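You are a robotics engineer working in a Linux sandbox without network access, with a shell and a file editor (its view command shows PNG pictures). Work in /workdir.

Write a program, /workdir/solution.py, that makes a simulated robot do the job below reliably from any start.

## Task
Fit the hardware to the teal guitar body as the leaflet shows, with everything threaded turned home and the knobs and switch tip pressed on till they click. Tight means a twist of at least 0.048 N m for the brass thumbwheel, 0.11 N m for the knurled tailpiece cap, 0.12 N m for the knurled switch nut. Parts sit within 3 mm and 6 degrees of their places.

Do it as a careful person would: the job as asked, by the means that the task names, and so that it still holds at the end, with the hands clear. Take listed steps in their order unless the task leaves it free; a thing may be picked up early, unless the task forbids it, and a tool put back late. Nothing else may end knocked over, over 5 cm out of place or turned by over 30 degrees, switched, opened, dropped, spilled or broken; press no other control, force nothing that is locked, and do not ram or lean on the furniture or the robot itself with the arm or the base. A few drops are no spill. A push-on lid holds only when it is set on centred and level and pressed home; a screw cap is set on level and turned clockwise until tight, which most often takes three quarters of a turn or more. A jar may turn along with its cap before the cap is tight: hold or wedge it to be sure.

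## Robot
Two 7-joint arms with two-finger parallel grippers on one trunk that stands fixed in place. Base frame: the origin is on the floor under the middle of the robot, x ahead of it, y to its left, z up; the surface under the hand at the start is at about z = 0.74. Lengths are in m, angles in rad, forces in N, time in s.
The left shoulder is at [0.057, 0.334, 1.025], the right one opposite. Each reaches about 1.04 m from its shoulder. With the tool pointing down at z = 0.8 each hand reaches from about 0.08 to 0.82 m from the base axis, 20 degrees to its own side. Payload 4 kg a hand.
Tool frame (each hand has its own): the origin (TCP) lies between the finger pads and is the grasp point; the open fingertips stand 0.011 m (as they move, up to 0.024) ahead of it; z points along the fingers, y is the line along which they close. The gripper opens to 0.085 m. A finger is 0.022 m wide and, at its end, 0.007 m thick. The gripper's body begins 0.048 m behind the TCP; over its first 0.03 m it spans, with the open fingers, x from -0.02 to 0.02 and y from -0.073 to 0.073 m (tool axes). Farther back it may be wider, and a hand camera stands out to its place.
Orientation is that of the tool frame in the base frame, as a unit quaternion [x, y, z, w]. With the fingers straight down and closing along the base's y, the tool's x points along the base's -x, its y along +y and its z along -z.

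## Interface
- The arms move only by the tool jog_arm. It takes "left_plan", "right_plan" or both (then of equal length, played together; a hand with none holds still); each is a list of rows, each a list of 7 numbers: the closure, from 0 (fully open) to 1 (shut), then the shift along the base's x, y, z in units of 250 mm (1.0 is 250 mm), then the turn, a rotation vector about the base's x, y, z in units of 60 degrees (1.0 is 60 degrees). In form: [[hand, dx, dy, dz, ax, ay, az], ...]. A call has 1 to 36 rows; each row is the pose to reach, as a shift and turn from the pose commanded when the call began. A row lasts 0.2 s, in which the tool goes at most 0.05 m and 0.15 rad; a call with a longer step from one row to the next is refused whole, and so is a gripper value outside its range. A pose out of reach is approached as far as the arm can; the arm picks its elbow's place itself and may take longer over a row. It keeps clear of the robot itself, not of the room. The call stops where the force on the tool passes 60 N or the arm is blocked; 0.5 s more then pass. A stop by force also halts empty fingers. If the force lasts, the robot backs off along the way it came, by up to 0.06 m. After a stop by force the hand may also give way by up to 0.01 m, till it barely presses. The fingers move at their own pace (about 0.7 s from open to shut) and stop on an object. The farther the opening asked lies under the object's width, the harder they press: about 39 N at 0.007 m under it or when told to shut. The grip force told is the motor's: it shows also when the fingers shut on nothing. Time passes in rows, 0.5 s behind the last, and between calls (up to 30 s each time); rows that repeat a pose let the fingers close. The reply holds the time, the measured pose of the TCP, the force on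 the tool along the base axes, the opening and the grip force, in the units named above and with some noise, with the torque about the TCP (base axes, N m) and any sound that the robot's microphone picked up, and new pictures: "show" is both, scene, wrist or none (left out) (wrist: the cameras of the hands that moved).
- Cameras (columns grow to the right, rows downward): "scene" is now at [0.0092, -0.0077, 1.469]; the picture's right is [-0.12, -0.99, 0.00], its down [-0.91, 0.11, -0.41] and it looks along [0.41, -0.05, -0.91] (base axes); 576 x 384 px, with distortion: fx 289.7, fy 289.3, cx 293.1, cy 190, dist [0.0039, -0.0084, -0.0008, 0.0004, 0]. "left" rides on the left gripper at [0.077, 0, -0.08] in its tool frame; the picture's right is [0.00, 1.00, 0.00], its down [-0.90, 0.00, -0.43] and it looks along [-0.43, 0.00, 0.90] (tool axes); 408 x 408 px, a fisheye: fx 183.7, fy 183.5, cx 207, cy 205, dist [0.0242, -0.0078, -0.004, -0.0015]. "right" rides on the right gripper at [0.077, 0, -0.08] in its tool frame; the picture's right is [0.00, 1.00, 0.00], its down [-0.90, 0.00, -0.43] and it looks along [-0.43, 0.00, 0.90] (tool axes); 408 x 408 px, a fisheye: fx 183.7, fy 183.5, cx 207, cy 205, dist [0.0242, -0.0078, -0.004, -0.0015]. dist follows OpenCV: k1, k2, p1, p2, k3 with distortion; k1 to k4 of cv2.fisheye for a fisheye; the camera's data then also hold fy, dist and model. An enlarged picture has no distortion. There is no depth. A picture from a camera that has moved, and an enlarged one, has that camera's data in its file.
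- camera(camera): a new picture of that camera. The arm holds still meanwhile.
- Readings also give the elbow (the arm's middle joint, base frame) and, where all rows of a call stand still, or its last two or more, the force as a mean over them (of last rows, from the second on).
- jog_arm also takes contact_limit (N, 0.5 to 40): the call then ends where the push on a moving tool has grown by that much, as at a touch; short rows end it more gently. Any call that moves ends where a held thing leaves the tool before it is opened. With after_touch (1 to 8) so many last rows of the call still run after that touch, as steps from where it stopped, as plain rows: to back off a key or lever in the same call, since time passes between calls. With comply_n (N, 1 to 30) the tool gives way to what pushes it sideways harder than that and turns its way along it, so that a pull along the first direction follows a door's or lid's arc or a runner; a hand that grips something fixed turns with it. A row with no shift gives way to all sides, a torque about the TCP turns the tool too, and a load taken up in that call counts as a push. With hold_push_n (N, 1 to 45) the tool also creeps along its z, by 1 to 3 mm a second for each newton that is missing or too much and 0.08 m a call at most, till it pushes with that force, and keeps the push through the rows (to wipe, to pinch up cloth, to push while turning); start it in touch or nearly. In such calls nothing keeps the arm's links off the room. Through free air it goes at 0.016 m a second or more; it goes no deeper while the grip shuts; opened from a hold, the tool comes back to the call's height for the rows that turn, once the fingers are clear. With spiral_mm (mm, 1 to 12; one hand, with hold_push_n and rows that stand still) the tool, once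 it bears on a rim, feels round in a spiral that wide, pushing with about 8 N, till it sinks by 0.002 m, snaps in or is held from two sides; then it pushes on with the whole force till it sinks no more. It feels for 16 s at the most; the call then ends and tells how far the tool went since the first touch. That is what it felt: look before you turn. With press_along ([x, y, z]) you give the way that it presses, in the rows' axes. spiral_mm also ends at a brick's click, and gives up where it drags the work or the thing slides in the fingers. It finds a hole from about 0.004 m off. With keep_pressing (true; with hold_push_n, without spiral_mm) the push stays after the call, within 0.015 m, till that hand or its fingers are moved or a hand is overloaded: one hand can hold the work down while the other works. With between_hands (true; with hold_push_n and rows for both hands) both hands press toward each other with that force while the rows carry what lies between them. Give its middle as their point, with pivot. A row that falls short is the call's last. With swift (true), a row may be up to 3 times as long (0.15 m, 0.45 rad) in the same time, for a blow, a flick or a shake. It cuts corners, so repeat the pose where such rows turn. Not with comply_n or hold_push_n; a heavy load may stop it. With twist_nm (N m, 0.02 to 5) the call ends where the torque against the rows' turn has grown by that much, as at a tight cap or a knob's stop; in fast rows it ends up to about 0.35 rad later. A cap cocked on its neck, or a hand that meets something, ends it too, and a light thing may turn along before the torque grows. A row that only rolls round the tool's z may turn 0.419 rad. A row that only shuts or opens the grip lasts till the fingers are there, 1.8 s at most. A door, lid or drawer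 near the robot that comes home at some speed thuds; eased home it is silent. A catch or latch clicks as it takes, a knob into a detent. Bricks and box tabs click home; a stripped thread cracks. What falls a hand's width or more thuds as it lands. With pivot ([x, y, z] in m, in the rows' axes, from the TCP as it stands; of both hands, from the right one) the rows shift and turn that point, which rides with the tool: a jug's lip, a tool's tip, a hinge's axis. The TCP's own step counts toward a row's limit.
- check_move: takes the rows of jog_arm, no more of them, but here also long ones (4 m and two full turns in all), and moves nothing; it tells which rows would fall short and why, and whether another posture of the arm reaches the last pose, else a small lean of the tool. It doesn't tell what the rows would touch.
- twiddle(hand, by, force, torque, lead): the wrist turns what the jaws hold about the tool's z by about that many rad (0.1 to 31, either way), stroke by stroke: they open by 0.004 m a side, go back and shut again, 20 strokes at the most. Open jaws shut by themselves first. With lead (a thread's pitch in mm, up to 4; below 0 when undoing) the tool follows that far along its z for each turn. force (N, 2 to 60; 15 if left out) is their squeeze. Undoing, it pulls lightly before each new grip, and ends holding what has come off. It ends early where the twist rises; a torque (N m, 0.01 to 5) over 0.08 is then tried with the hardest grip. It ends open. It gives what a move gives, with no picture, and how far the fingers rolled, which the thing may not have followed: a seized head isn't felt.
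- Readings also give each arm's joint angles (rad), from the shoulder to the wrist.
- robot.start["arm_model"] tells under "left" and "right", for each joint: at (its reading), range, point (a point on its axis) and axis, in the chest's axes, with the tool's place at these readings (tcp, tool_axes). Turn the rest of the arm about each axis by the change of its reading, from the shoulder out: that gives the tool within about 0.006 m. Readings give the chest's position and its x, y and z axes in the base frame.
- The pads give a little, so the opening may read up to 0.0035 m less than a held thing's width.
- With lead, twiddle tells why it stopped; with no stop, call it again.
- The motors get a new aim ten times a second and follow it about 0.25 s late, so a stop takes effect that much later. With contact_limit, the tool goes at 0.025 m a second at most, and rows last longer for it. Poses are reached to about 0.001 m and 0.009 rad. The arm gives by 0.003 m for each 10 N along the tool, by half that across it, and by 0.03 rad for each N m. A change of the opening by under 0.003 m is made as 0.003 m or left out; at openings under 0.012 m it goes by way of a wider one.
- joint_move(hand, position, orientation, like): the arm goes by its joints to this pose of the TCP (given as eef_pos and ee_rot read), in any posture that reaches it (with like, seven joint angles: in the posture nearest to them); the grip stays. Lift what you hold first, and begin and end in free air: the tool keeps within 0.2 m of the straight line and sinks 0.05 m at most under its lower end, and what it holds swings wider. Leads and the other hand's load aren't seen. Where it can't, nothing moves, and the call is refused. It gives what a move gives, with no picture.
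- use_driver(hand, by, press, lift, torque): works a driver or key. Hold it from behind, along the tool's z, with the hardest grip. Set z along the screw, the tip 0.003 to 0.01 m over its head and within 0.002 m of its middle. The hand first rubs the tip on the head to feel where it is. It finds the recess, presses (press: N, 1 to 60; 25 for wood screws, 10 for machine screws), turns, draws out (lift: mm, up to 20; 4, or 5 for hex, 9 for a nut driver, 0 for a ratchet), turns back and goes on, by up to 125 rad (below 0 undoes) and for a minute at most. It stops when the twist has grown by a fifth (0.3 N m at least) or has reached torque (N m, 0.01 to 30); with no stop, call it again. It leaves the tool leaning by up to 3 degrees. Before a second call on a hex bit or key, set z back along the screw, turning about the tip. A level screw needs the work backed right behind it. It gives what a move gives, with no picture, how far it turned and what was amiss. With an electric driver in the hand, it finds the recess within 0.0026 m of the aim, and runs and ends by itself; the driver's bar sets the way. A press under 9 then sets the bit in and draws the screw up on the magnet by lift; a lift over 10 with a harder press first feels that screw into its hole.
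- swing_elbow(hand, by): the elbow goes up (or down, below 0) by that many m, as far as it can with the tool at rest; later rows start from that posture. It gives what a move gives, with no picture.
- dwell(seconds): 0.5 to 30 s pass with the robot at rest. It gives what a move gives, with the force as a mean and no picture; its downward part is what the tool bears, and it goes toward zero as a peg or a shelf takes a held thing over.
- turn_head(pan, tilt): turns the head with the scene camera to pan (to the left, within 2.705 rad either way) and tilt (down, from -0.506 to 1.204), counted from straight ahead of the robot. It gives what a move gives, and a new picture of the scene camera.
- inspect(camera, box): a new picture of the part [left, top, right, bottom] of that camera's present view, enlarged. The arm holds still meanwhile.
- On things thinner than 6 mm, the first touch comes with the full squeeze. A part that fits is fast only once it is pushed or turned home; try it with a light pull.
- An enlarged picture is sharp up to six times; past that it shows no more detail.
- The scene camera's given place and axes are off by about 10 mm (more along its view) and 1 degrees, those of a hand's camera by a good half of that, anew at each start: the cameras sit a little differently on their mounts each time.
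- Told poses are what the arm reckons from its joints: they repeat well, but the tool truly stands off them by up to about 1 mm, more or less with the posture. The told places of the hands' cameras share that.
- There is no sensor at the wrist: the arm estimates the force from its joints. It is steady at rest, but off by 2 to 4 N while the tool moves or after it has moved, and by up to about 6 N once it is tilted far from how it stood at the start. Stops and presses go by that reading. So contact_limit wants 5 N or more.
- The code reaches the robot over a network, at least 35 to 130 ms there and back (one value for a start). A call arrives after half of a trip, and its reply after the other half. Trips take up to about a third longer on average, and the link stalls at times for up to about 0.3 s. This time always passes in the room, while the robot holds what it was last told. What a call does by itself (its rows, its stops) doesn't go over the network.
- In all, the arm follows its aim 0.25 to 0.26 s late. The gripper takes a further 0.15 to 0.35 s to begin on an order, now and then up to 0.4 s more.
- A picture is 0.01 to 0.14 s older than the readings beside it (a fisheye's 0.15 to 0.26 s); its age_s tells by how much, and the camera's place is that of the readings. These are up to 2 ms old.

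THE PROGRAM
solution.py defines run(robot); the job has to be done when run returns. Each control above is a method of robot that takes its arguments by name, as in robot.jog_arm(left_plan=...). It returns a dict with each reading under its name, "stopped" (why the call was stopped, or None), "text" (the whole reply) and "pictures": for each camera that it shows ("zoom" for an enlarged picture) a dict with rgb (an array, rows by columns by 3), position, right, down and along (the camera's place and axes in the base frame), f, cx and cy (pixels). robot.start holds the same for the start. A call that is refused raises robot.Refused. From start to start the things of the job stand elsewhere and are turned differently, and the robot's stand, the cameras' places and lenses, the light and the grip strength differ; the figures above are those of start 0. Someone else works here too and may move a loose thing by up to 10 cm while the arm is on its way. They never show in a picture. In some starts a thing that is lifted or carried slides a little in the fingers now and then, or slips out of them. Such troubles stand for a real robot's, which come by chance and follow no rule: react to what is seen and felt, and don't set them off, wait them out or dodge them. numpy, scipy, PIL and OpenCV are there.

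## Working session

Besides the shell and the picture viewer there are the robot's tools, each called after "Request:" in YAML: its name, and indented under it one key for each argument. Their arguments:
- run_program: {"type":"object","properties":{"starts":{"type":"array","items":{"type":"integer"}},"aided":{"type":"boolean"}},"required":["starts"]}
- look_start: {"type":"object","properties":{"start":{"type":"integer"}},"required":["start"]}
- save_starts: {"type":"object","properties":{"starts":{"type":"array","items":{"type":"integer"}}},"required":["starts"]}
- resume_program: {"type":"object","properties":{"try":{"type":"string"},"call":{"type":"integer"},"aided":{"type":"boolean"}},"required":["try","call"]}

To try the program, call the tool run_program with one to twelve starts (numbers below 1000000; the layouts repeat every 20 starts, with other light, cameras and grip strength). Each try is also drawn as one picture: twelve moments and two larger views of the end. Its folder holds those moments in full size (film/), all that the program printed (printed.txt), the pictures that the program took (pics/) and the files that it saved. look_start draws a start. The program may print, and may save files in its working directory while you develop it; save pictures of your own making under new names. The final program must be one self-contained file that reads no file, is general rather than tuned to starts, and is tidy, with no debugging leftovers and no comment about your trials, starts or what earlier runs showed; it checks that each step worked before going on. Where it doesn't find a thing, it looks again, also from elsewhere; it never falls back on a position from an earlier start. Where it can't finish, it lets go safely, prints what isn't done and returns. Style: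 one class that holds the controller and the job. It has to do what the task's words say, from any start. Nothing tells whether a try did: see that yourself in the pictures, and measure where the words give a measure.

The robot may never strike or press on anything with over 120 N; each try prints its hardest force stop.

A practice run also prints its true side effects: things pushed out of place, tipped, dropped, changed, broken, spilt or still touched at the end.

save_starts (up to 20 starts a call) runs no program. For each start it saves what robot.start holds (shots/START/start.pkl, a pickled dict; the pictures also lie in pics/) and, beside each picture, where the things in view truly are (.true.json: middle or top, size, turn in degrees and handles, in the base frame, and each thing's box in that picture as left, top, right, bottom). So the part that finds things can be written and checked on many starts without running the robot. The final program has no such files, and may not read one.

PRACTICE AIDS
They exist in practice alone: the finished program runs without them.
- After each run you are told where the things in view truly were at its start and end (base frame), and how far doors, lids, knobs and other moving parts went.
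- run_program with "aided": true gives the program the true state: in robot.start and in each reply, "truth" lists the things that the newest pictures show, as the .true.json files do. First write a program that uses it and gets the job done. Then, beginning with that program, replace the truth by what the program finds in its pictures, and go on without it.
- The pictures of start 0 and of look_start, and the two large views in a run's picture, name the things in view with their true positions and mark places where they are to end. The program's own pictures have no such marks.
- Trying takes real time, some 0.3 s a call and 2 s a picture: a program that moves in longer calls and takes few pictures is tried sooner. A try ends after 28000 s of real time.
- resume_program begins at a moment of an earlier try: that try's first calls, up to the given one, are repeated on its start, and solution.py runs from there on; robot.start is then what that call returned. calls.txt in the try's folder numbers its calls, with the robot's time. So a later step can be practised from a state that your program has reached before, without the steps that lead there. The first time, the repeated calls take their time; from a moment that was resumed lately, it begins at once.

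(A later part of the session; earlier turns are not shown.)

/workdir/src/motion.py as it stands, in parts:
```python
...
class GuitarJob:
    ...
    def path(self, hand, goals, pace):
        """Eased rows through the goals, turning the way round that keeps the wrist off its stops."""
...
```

```bash
cd /workdir; sed -n 400,432p solution.py; sed -n 1840,2179p solution.py
```

```text
        counts = np.ceil(np.subtract(high, low) / (4 if high[2] > -10 else 9 if high[2] > -130 else 24)).astype(int) + 1
        grid = np.stack(np.meshgrid(*map(np.linspace, low, high, counts)), axis=-1).reshape(-1, 3)
        points.append(grid[((grid == low) | (grid == high)).any(axis=1)])
    return np.vstack(points)


def seat(kind, at, home, entry, rest=None, tips=None, twist=None):
    """A part's place on the body, with the heights of its foot: `home`, at the `entry`, and at `rest` when only laid on.

    One that doesn't get home by itself is pressed on, or turned with the fingertips at `tips` up to a `twist` (N m).
    """
    return Record(kind=kind, pose=shift(*at, home), entry=entry, rest=home if rest is None else rest, tips=tips, twist=twist,
                  pressed=rest is not None and twist is None, part=None, fast=False, felt=False, done=False)


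def leaflet_steps():
    return ([seat(PAD, at, -CAVITY_DEPTH, 0) for at in (BRIDGE_CAVITY, NECK_CAVITY)]
            + [seat(BLACK, BRIDGE_CAVITY, -14, 0), seat(SILVER, NECK_CAVITY, -14, 0)]
            + [seat(RING, at, 0, 13) for at in (BRIDGE_CAVITY, NECK_CAVITY)]
            + [seat(WHEEL, at, 3, 19, 6.7, 2.5, 0.09) for at in POSTS]
            + [seat(BAR, (0, STUDS[0][1]), 3, 25), seat(BRIDGE, (0, POSTS[0][1]), 8, 19)]
            + [seat(CAP, at, 17.3, 25, 22.7, 19.5, 0.15) for at in STUDS]
            + [seat(JACK, JACK_HOLE, -19.5, 0), seat(WASHER, SWITCH, 0, 8), seat(NUT, SWITCH, 2, 8, 7.4, 3.5, 0.165)]
            + [seat(kind, at, 3.2, 16, 4.3) for kind, at in zip((AMBER, AMBER, VOLUME, VOLUME), POTS)]
            + [seat(TIP, SWITCH, 14.2, 25, 21.5)])


# ---------------------------------------------------------------- fitting models to pictures
#
# A sighting holds a view, edge samples of a model, and the chain of poses that carries the samples into the
# camera's frame. A link of the chain is a fixed pose or the name of one that is sought.

def chained(chain, sought):
                    return self.set_down(hand)
        outline[:, 2] = middle[2] = outline[:, 2].min() + 2
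        steps = np.array([apply(spin(z=a), (r, 0, 0)) for r in (8, 16, 28) for a in np.arange(12) * math.pi / 6 + part.misses])
        free = (self.headroom([outline + step for step in steps], (1, 5, 10, 15, 20, 30), part) > 0).sum(axis=0)
        blocked = self.headroom([outline + step / 2 for step in steps], [0], part)[0] < 0
        falls = np.maximum(*(self.headroom(list((middle + share * steps)[:, None]), [0], part)[0] for share in (1, 1.4)))
        return self.drag(hand, part, steps[np.argsort(3 * blocked + 4 * (falls > 14) - free, kind="stable")[:8]])

    def loose(self):
        return [part for part in self.parts if not any(seat.part is part for seat in self.seats)]

    # ------------------------------------------------------------ setting in place

    def place_of(self, seat):
        """A seat's pose on the bench. A ring goes round its pickup wherever in the cavity that sits."""
        place = self.body @ seat.pose
        if seat.kind is RING:
            for under in self.seats:
                if under.part and under.kind in (BLACK, SILVER) and (under.pose[:2, 3] == seat.pose[:2, 3]).all():
                    turn = wrap(heading((inverse(place) @ under.part.pose)[:3, 0]), math.pi)
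                    place = placed(place @ spin(z=turn), (*middle_of(under.kind, under.part.pose)[:2], place[2, 3]))
        return place

    def laid_on(self, seat):
        """Where a part comes to rest when it is only laid on its seat."""
        return shift(z=seat.rest - seat.pose[2, 3]) @ self.place_of(seat)

    def plan_entry(self, hand, seat, in_hand, span, angles=None):
        """The tool's pose when it lets a part go on its seat, turned to leave the hand most room."""
        skin, laid, options = gripper_skin(span), self.laid_on(seat), []
        for angle in angles or np.arange(0, 2 * math.pi, math.pi / 12 if seat.kind.round else math.pi):
            tool = laid @ spin(z=angle) @ inverse(in_hand)
            above = max(self.body[2, 3] + 0.5 - apply(tool, skin)[:, 2].min(), 0)
            if above < max(seat.entry - seat.rest - 2, 0.5) and tool[2, 2] < -0.85:
                options.append(Record(tool=shift(z=above) @ tool, widths=(span + 8, span), angle=angle,
                                      foot=seat.rest + above, cost=0))
        return self.choose(hand, options)

    def sight_seat(self, views, seat, search, carried=()):
        """Brings the body's pose, and that of a pickup in the seat, up to date. Tells whether the views bear it out."""
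        spot = seat.pose[:3, 3]
        body, fit = self.fit_body(views, spot, 60, search, carried)
        latest = borne_out([sight(views[-1], BODY, body, others=[*carried, *self.fitted()])], {"thing": body})
        if fit < 0.4 or (len(latest) >= 15 and latest.mean() < 0.25 and seat.kind is not WASHER):
            return False
        self.move_body(body)
        for under in self.seats:
            if seat.kind is RING and under.part and under.kind in (BLACK, SILVER) and (under.pose[:2, 3] == spot[:2]).all():
                under.part.pose, fit = fit_part(under.kind, under.part.pose, views, LEVEL, others=[(BODY, body), *carried])
        return True

    def mouth_of(self, seat):
        """The corners of the space through which a part goes onto its seat."""
        a, b = seat.kind.half
        return apply(self.body @ shift(*seat.pose[:2, 3]), list(itertools.product((-a, a), (-b, b), (0, seat.entry))))

    def view_seat(self, hand, seat, part):
        """Close views of a seat from the hand, still empty, turned as it will bring the part."""
        grasp, entry = self.plan_grasp(hand, part), None
        if grasp and grasp.direct:
            entry = self.plan_entry(hand, seat, inverse(grasp.tool) @ part.pose, grasp.widths[1])
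        self.open_to(hand, FULL_OPEN)
        for attempt in range(2):
            if attempt:
                self.refind_body(hand)
            mouth = self.mouth_of(seat)
            views = self.views_round(hand, mouth, split_yaw(entry.tool)[0] if entry else easy_yaw(hand, mouth[0]), 10)
            if self.sight_seat(views, seat, 5):
                return views
        raise Setback(f"the place for the {seat.kind.name} wasn't made out")

    def line_up(self, hand, seat, views):
        """Brings the held part over its seat, with both in one picture. Gives the plan for lowering it."""
        part, kind = self.held[hand], seat.kind
        top = max([seat.entry] + [s.z[-1] for s in FITTINGS if norm(s.at - seat.pose[:2, 3]) < 3])
        for _ in range(4):
            entry = self.plan_entry(hand, seat, part.in_hand, part.span)
            if entry is None:
                break
            self.carry(hand, shift(z=top + 9 - entry.foot) @ entry.tool)
            view = self.look(hand, np.vstack([self.mouth_of(seat), outline_of(kind, self.tool(hand) @ part.in_hand)]), 8)
            if self.fit_held(hand, view) < 2.5:
                if not self.sight_seat(views + [view], seat, 0, [(kind.solids, view.tool @ part.in_hand)]):
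                    raise Setback("the body has moved")
                entry = self.plan_entry(hand, seat, part.in_hand, part.span, [entry.angle])
                if entry:
                    return entry
        raise Setback(f"the {kind.name} can't go on as it is held")

    def circle(self, hand, radius):
        """Rubs the held part round on what it stands on, so that it can slip in."""
        centre = self.aim[hand]
        rows = [shift(radius * min(i / 3, 1) * math.cos(i * 0.7), radius * min(i / 3, 1) * math.sin(i * 0.7), -3) @ centre for i in range(12)]
        self.jog(hand, rows + [shift(z=-3) @ centre, shift(z=-1) @ centre])

    def push_on(self, hand):
        """Pushes the held part down till it clicks or resists too much, then eases off. Tells whether it clicked."""
        start, clicks = self.aim[hand], self.clicks
        for depth in (15, 4, 4):
            stopped = self.jog(hand, [shift(z=-z) @ self.aim[hand] for z in np.linspace(0, depth, depth // 2 + 1)])
            if stopped or self.clicks > clicks or self.state[hand + "_ft_force"][2] > 26:
                break
        self.jog(hand, [placed(start, (*start[:2, 3], self.tool(hand)[2, 3]))])
        return self.clicks > clicks

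    def insert(self, hand, seat, entry):
        """Lowers the held part onto its seat, feeling round for the way in where it catches, and lets it go."""
        part, kind, clicks = self.held[hand], seat.kind, self.clicks
        self.move(hand, shift(z=seat.entry + 3 - entry.foot) @ entry.tool, pace=0.15)
        shallow, threaded = seat.entry - entry.foot < 2, bool(seat.twist and kind.flips)
        for radius in (0, 1.2, 2.0, 2.8, 3.6):
            if radius:
                self.circle(hand, radius)
            self.feel(hand, placed(self.aim[hand], (*self.aim[hand][:2, 3], entry.tool[2, 3] - 2 - 2.5 * threaded)), 1.8, 1)
            foot = entry.foot + self.tool(hand)[2, 3] - entry.tool[2, 3]
            entered = foot < (entry.foot + 1.5 if shallow else seat.entry - 1.3)
            if entered and (radius or (foot < entry.foot + 1.8 and not shallow)):
                entered = kind is not TIP or self.push_on(hand)
                if entered:
                    break
        if not entered or not self.holding(hand):
            raise Setback(f"the {kind.name} didn't go on")
        if threaded and foot < seat.rest - 2.4:
            part.in_hand, part.sided = righted(kind, part.in_hand), True
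            raise Setback(f"the {kind.name} slides over its thread and must be turned over")
        self.let_go(hand)
        self.lay(seat, part, entry.angle)
        seat.felt = seat.pressed and self.clicks > clicks
        seat.fast |= seat.felt

    def lay(self, seat, part, angle=0.0):
        """Takes a part to lie on its seat."""
        part.pose, part.sided = self.laid_on(seat) @ spin(z=angle), False
        seat.part, seat.fast, seat.felt = part, seat.rest == seat.pose[2, 3], False

    def unseat(self, seat, why):
        """Takes a part to be loose again."""
        seat.part.misses += 1
        seat.part = None
        raise Setback(f"the {seat.kind.name} {why}")

    # ------------------------------------------------------------ making fast

    def screw(self, hand, seat):
        """Turns a threaded part down in long light strokes, then tightens it till the wrist feels the twist."""
        part, span = seat.part, seat.kind.span
        spot = (*part.pose[:2, 3], self.body[2, 3] + seat.tips + tip_reach(span))
        centre = upright(spot, easy_yaw(hand, spot))
        self.open_to(hand, span + 8)
        self.travel(hand, self.raised(hand, centre, 3, 2))
        centre = centre @ spin(z=-SIDE[hand] * self.state[hand + "_joint angles"][6])
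        self.move(hand, placed(centre, self.aim[hand][:3, 3]))
        if self.feel(hand, centre, 4) > 2:
            raise Setback(f"the fingers didn't get round the {seat.kind.name}")
        loose, light = self.closure[hand], 1 - (span - 3.5) / FULL_OPEN
        rolls = [(a, 0, loose) for a in 0.385 * np.arange(1, 8)] + [(2.695, 0, light), (2.695, -1, light)]
        rolls += [(a, -1, light) for a in 0.385 * np.arange(6, -8, -1)] + [(-2.695, -1, loose), (-2.695, 0, loose)]
        rolls += [(a, 0, loose) for a in 0.385 * np.arange(-6, 1)]
        for _ in range(5 if part.pose[2, 3] > self.body[2, 3] + seat.pose[2, 3] + 1.5 else 0):
            start = self.aim[hand]
            stopped = self.jog(hand, [start @ shift(z=-down) @ spin(z=-a) for a, down, _ in rolls], [grip for *_, grip in rolls])
            if stopped:
                raise Setback(f"turning the {seat.kind.name} was stopped: {stopped}")
        part.pose = placed(part.pose, (*part.pose[:2, 3], self.body[2, 3] + seat.pose[2, 3]))
        stops = []
        while len(stops) < 6 and stops[-2:] != [True, True]:
            stops.append("twist" in (self.act("twiddle", hand=hand, by=8.0, force=15, torque=seat.twist, lead=0.3) or ""))
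            self.aim[hand] = self.tool(hand)
            self.open_to(hand, span + 9)
            if self.tool(hand)[2, 3] > centre[2, 3] + 0.8 or not stops[-1]:
                self.move(hand, placed(self.aim[hand], centre[:3, 3]))
        self.back_off(hand, 35)
        if not any(stops):
            part.sided = seat.kind.flips
            part.pose = part.last_pose = upended(seat.kind, part.pose) if part.sided else part.pose
            self.unseat(seat, "turns without getting tight")
        if stops[-2:] != [True, True]:
            raise Setback(f"the {seat.kind.name} didn't come tight")
        seat.felt = True

    def press(self, hand, seat):
        """Pushes a knob or the tip on with the shut fingertips till it clicks."""
        part = seat.part
        spot = (*part.pose[:2, 3], self.body[2, 3] + seat.pose[2, 3] + seat.kind.height + tip_reach(0))
        home = upright(spot, split_yaw(self.aim[hand])[0])
        self.travel(hand, self.raised(hand, home, 6, 12))
        self.grip(hand, 0)
        clicks = self.clicks
        short = self.feel(hand, shift(z=-3.2) @ home, 2, 1)
        if short < 0.8:
            self.lose(part)
            self.unseat(seat, "has come off")
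        for depth in (11, 4, 4, 4, 4, 4):
            stopped = self.jog(hand, [shift(z=-min(2.5 * i, depth)) @ self.aim[hand] for i in range(1, depth // 2 + 2)])
            if stopped or self.clicks > clicks or self.state[hand + "_ft_force"][2] > 40:
                break
        sunk = self.tool(hand)[2, 3] < home[2, 3] - 0.3
        self.back_off(hand, 55)
        self.open_to(hand, 40)
        seat.felt = self.clicks > clicks
        if not seat.felt and not sunk:
            raise Setback(f"the {seat.kind.name} didn't click")

    def misplacement(self, kind, T, place):
        """How far off a place a part is, as a share of what is allowed."""
        off = inverse(place) @ righted(kind, T)
        turned = 0 if kind.round else wrap(heading(off[:3, 0]), math.pi)
        return max(norm(middle_of(kind, off) - UP * kind.height / 2) / 3, math.degrees(math.hypot(tilt_of(off), turned)) / 6)

    def check(self, hand, seat):
        """Looks whether a part sits in its place. One that doesn't counts as loose again."""
        part, kind = seat.part, seat.kind
        place = seat.pose if seat.fast else shift(*seat.pose[:2, 3], seat.rest)
        part.pose = placed(part.pose, (*part.pose[:2, 3], self.body[2, 3] + place[2, 3]))
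        outline, yaw = outline_of(kind, part.pose), split_yaw(self.aim[hand])[0]
        self.open_to(hand, max(kind.span + 14, 40))
        self.station(hand, middle_of(kind, part.pose) + apply(spin(z=yaw), (45, 0, 160)), yaw)
        views = [self.look(hand, outline, 12)]
        others = [(WOOD, self.body)] + self.fitted(seat)
        pose, fit = fit_part(kind, part.pose, views, LEVEL, others=others)
        fit -= 0.6 * off_colour(kind, pose, views) * (kind is PAD)
        if fit < 0.72 or self.misplacement(kind, pose, self.body @ place) > 0.6:
            views += self.views_round(hand, outline, yaw, 25)
            body, body_fit = self.fit_body(views, seat.pose[:3, 3], 80, 4)
            if body_fit > 0.5:
                self.move_body(body)
            else:
                self.refind_body(hand)
                views = self.views_round(hand, outline_of(kind, part.pose), yaw, 25)
            others = [(WOOD, self.body)] + self.fitted(seat)
            pose, fit = max(fit_part(kind, part.pose, views, LEVEL, others=others),
                            settle(kind, part.pose, views, [self.body[2, 3] + place[2, 3]], others),
                            key=lambda found: found[1] - 0.2 * (self.misplacement(kind, found[0], self.body @ place) > 0.9))
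            fit -= 0.6 * off_colour(kind, pose, views) * (kind is PAD)
        if seat.felt:
            return
        if fit < (0.42 if kind is PAD else 0.55):
            self.lose(part)
            self.unseat(seat, "isn't in its place")
        part.pose = pose
        if self.misplacement(kind, pose, self.body @ place) > 0.9:
            part.last_pose = pose
            self.unseat(seat, "doesn't sit right")

    # ------------------------------------------------------------ the job

    def recover(self, hand):
        """Brings a hand out of a setback: clear of the work, with nothing between its fingers."""
        self.rest(1.5)
        part = self.held[hand]
        if part and not self.holding(hand):
            part.last_pose, part.sided, self.held[hand] = self.tool(hand) @ part.in_hand, False, None
            self.dropped = part
        if self.held[hand] is None:
            self.grip(hand, max(self.width(hand) + 6, part.span + 4 if part else 0))
        if self.headroom([apply(self.tool(hand), self.bulk(hand))], [10]).min() < 12 or part:
            self.back_off(hand)
        if self.held[hand]:
            self.unwind(hand)
            self.set_down(hand)

    def next_part(self, hand, kind):
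        """A loose part of that kind: first one that has gone astray, else the easiest to take."""
        loose = [p for p in self.loose() if p.kind is kind]
        astray = [p for p in loose if p.last_pose is not None]
        known = [p for p in loose if p.pose is not None]
        part = min(astray or known or loose, key=lambda p: p.misses + (0 if p.pose is None else tilt_of(p.pose)))
        if part.pose is None:
            self.search(hand, part)
        return part

    def fit(self, hand, seat):
        """Takes a seat as far on toward done as it goes. A part that was lost near it may have fallen into place."""
        part, self.dropped = self.dropped, None
        if part and part.kind is seat.kind and part.last_pose is not None and norm((part.last_pose - self.place_of(seat))[:2, 3]) < 15:
            self.lay(seat, part)
            self.check(hand, seat)
        if seat.part is None:
            part = self.next_part(hand, seat.kind)
            views = self.view_seat(hand, seat, part) if tilt_of(part.pose) < 0.8 else None
            if not self.pick(hand, part) or views is None:
                return self.set_down(hand)
            self.insert(hand, seat, self.line_up(hand, seat, views))
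        if not seat.fast:
            (self.press if seat.pressed else self.screw)(hand, seat)
            seat.fast = True
        self.check(hand, seat)
        seat.done = True

    def persist(self, hand, step, done, attempts):
        """Repeats a step till it is done, recovering from each setback."""
        shaken = False
        for _ in range(attempts):
            try:
                if shaken:
                    self.recover(hand)
                shaken = False
                self.take_turn(hand)
                step()
            except (Setback, ValueError, cv2.error) as setback:
                print(f"Setback: {setback}.")
                shaken = True
                if any(part.searches > MOST_SEARCHES for part in self.loose()):
                    break
            if not shaken and done():
                return True
        return False

    def get_ready(self, hand):
        if hand == HANDS[0]:
            self.find_body(hand)
        self.find_mount(hand)
        self.calibrate(hand)
        if not self.fixtures:
            self.station(hand, (*(self.body[:2, 3] + (40, 0)), self.table + 380), lean=-0.8)
            self.fixtures += find_leaflet(self.look(hand), self.body, self.table)
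        self.take_stock(hand)

    def work(self):
        for hand in HANDS:
            if not self.persist(hand, lambda: self.get_ready(hand), lambda: True, 3):
                return
        for seat in self.seats:
            hand = seat.kind.hand
            if not self.persist(hand, lambda: self.fit(hand, seat), lambda: seat.done, 40):
                self.persist(hand, lambda: self.recover(hand), lambda: True, 2)
                return

    def finish(self):
        """Takes both hands clear and tells what is left undone."""
        for hand in sorted(self.working):
            self.persist(hand, lambda: self.park(hand), lambda: True, 3)
        undone = [seat.kind.name for seat in self.seats if not seat.done]
        print("Not done: " + ", ".join(undone) + "." if undone else "All parts are fitted.")


def run(robot):
    job = GuitarJob(robot)
    job.work()
    job.finish()
```

```bash
cd /workdir; cat > mont_end.py <<'E'
import sys,glob,os
from PIL import Image, ImageDraw
def sheet(files,out,cols,size):
    rows=(len(files)+cols-1)//cols
    im=Image.new('RGB',(cols*size,rows*size))
    d=ImageDraw.Draw(im)
    for i,f in enumerate(files):
        p=Image.open(f).convert('RGB'); p.thumbnail((size,size))
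        im.paste(p,((i%cols)*size,(i//cols)*size))
        d.text(((i%cols)*size+3,(i//cols)*size+3),f.split('/')[1][-7:]+' '+os.path.basename(f),fill=(255,255,0))
    im.save(out)
key=lambda f:int(os.path.basename(f).split('_')[0])
z=lambda s:sorted(glob.glob(f'runs/036_start{s}/pics/*_zoom.png'),key=key)
sheet([z(s)[-1] for s in range(67,79)],'/tmp/end_all.png',4,380)
sheet(z(76)[8:56],'/tmp/pad76.png',8,200)
E
python3 mont_end.py
```

```text
(no output)
```

View /tmp/end_all.png

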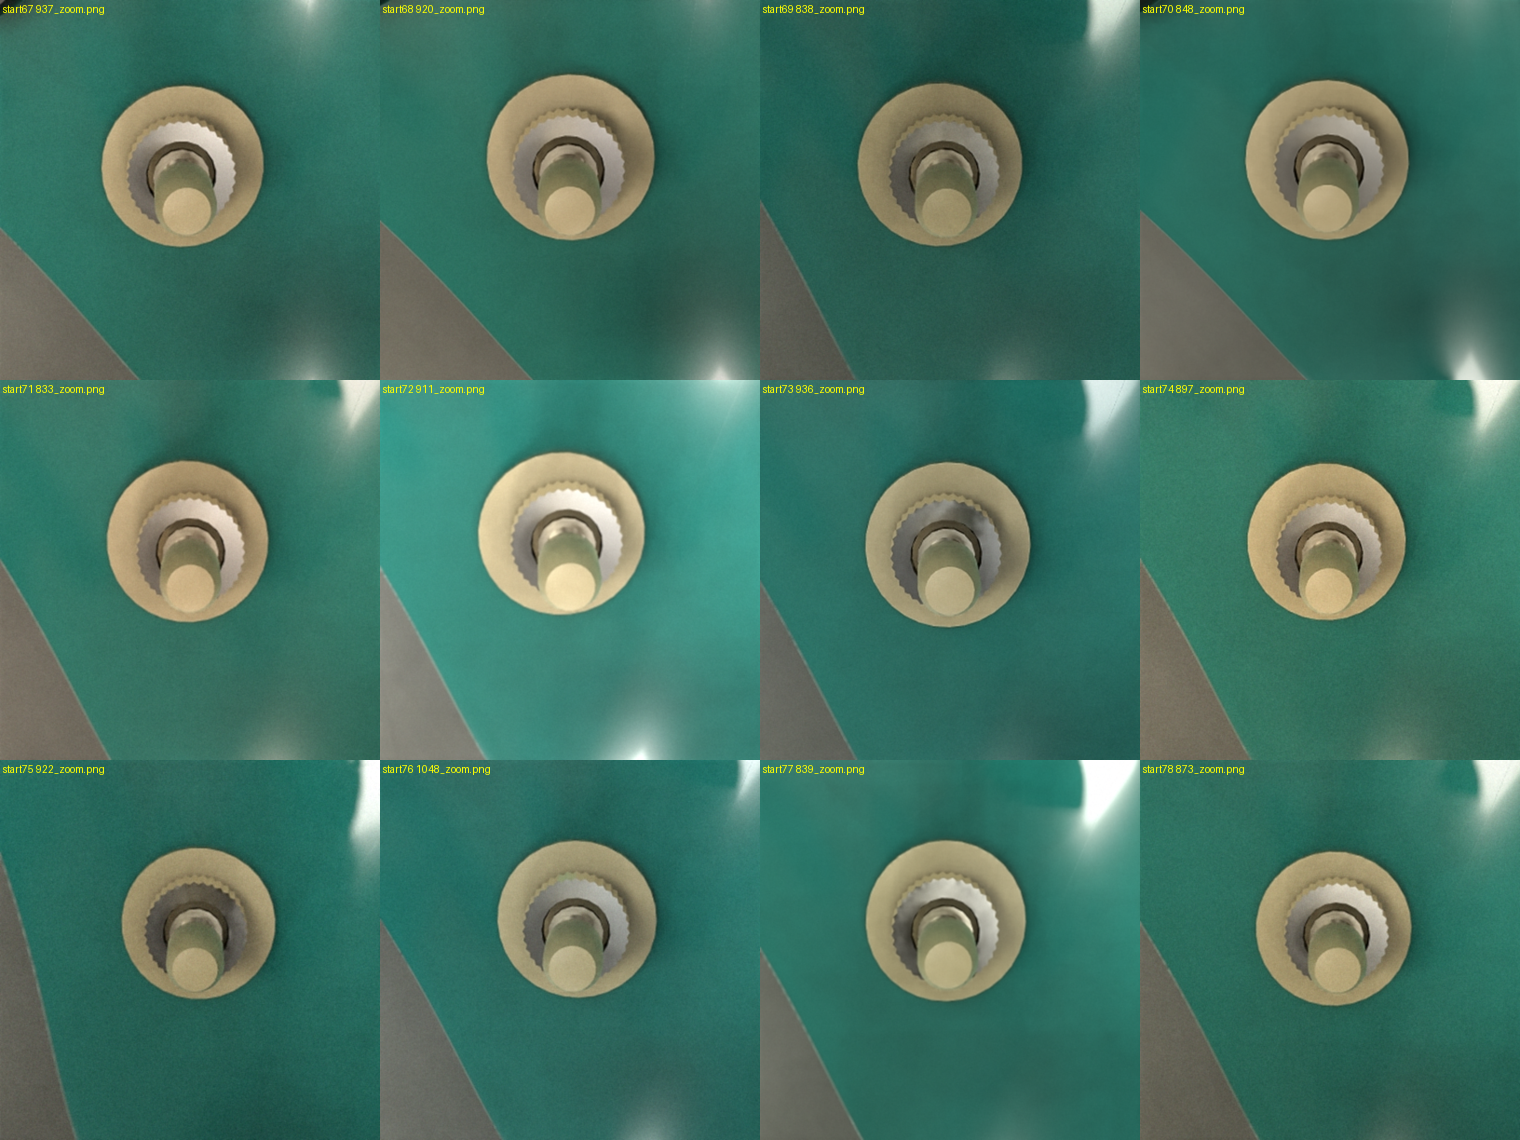

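View /tmp/pad76.png

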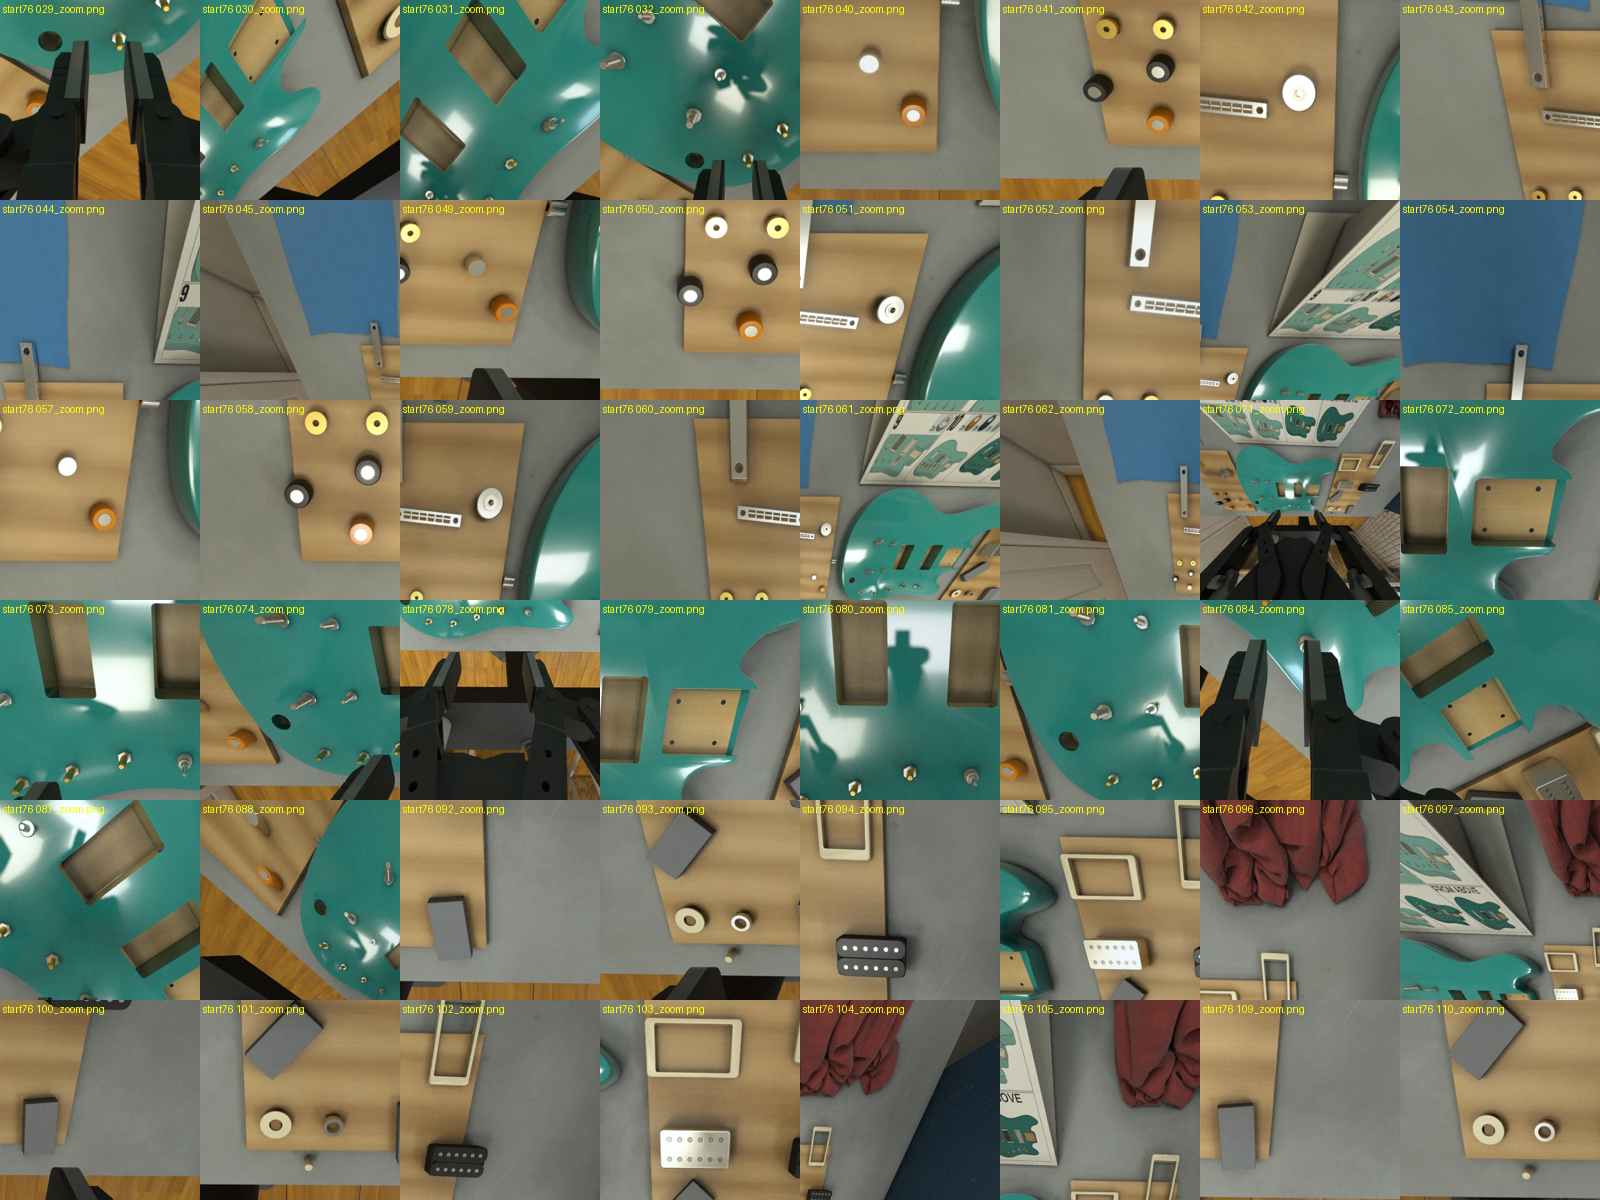

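```bash
cd /workdir; cat >> mont_end.py <<'E'
sheet(z(76)[58:106],'/tmp/pad76.png',8,200)
sheet(z(67)[58:106],'/tmp/pad67.png',8,200)
E
python3 mont_end.py
```

```text
(no output)
```

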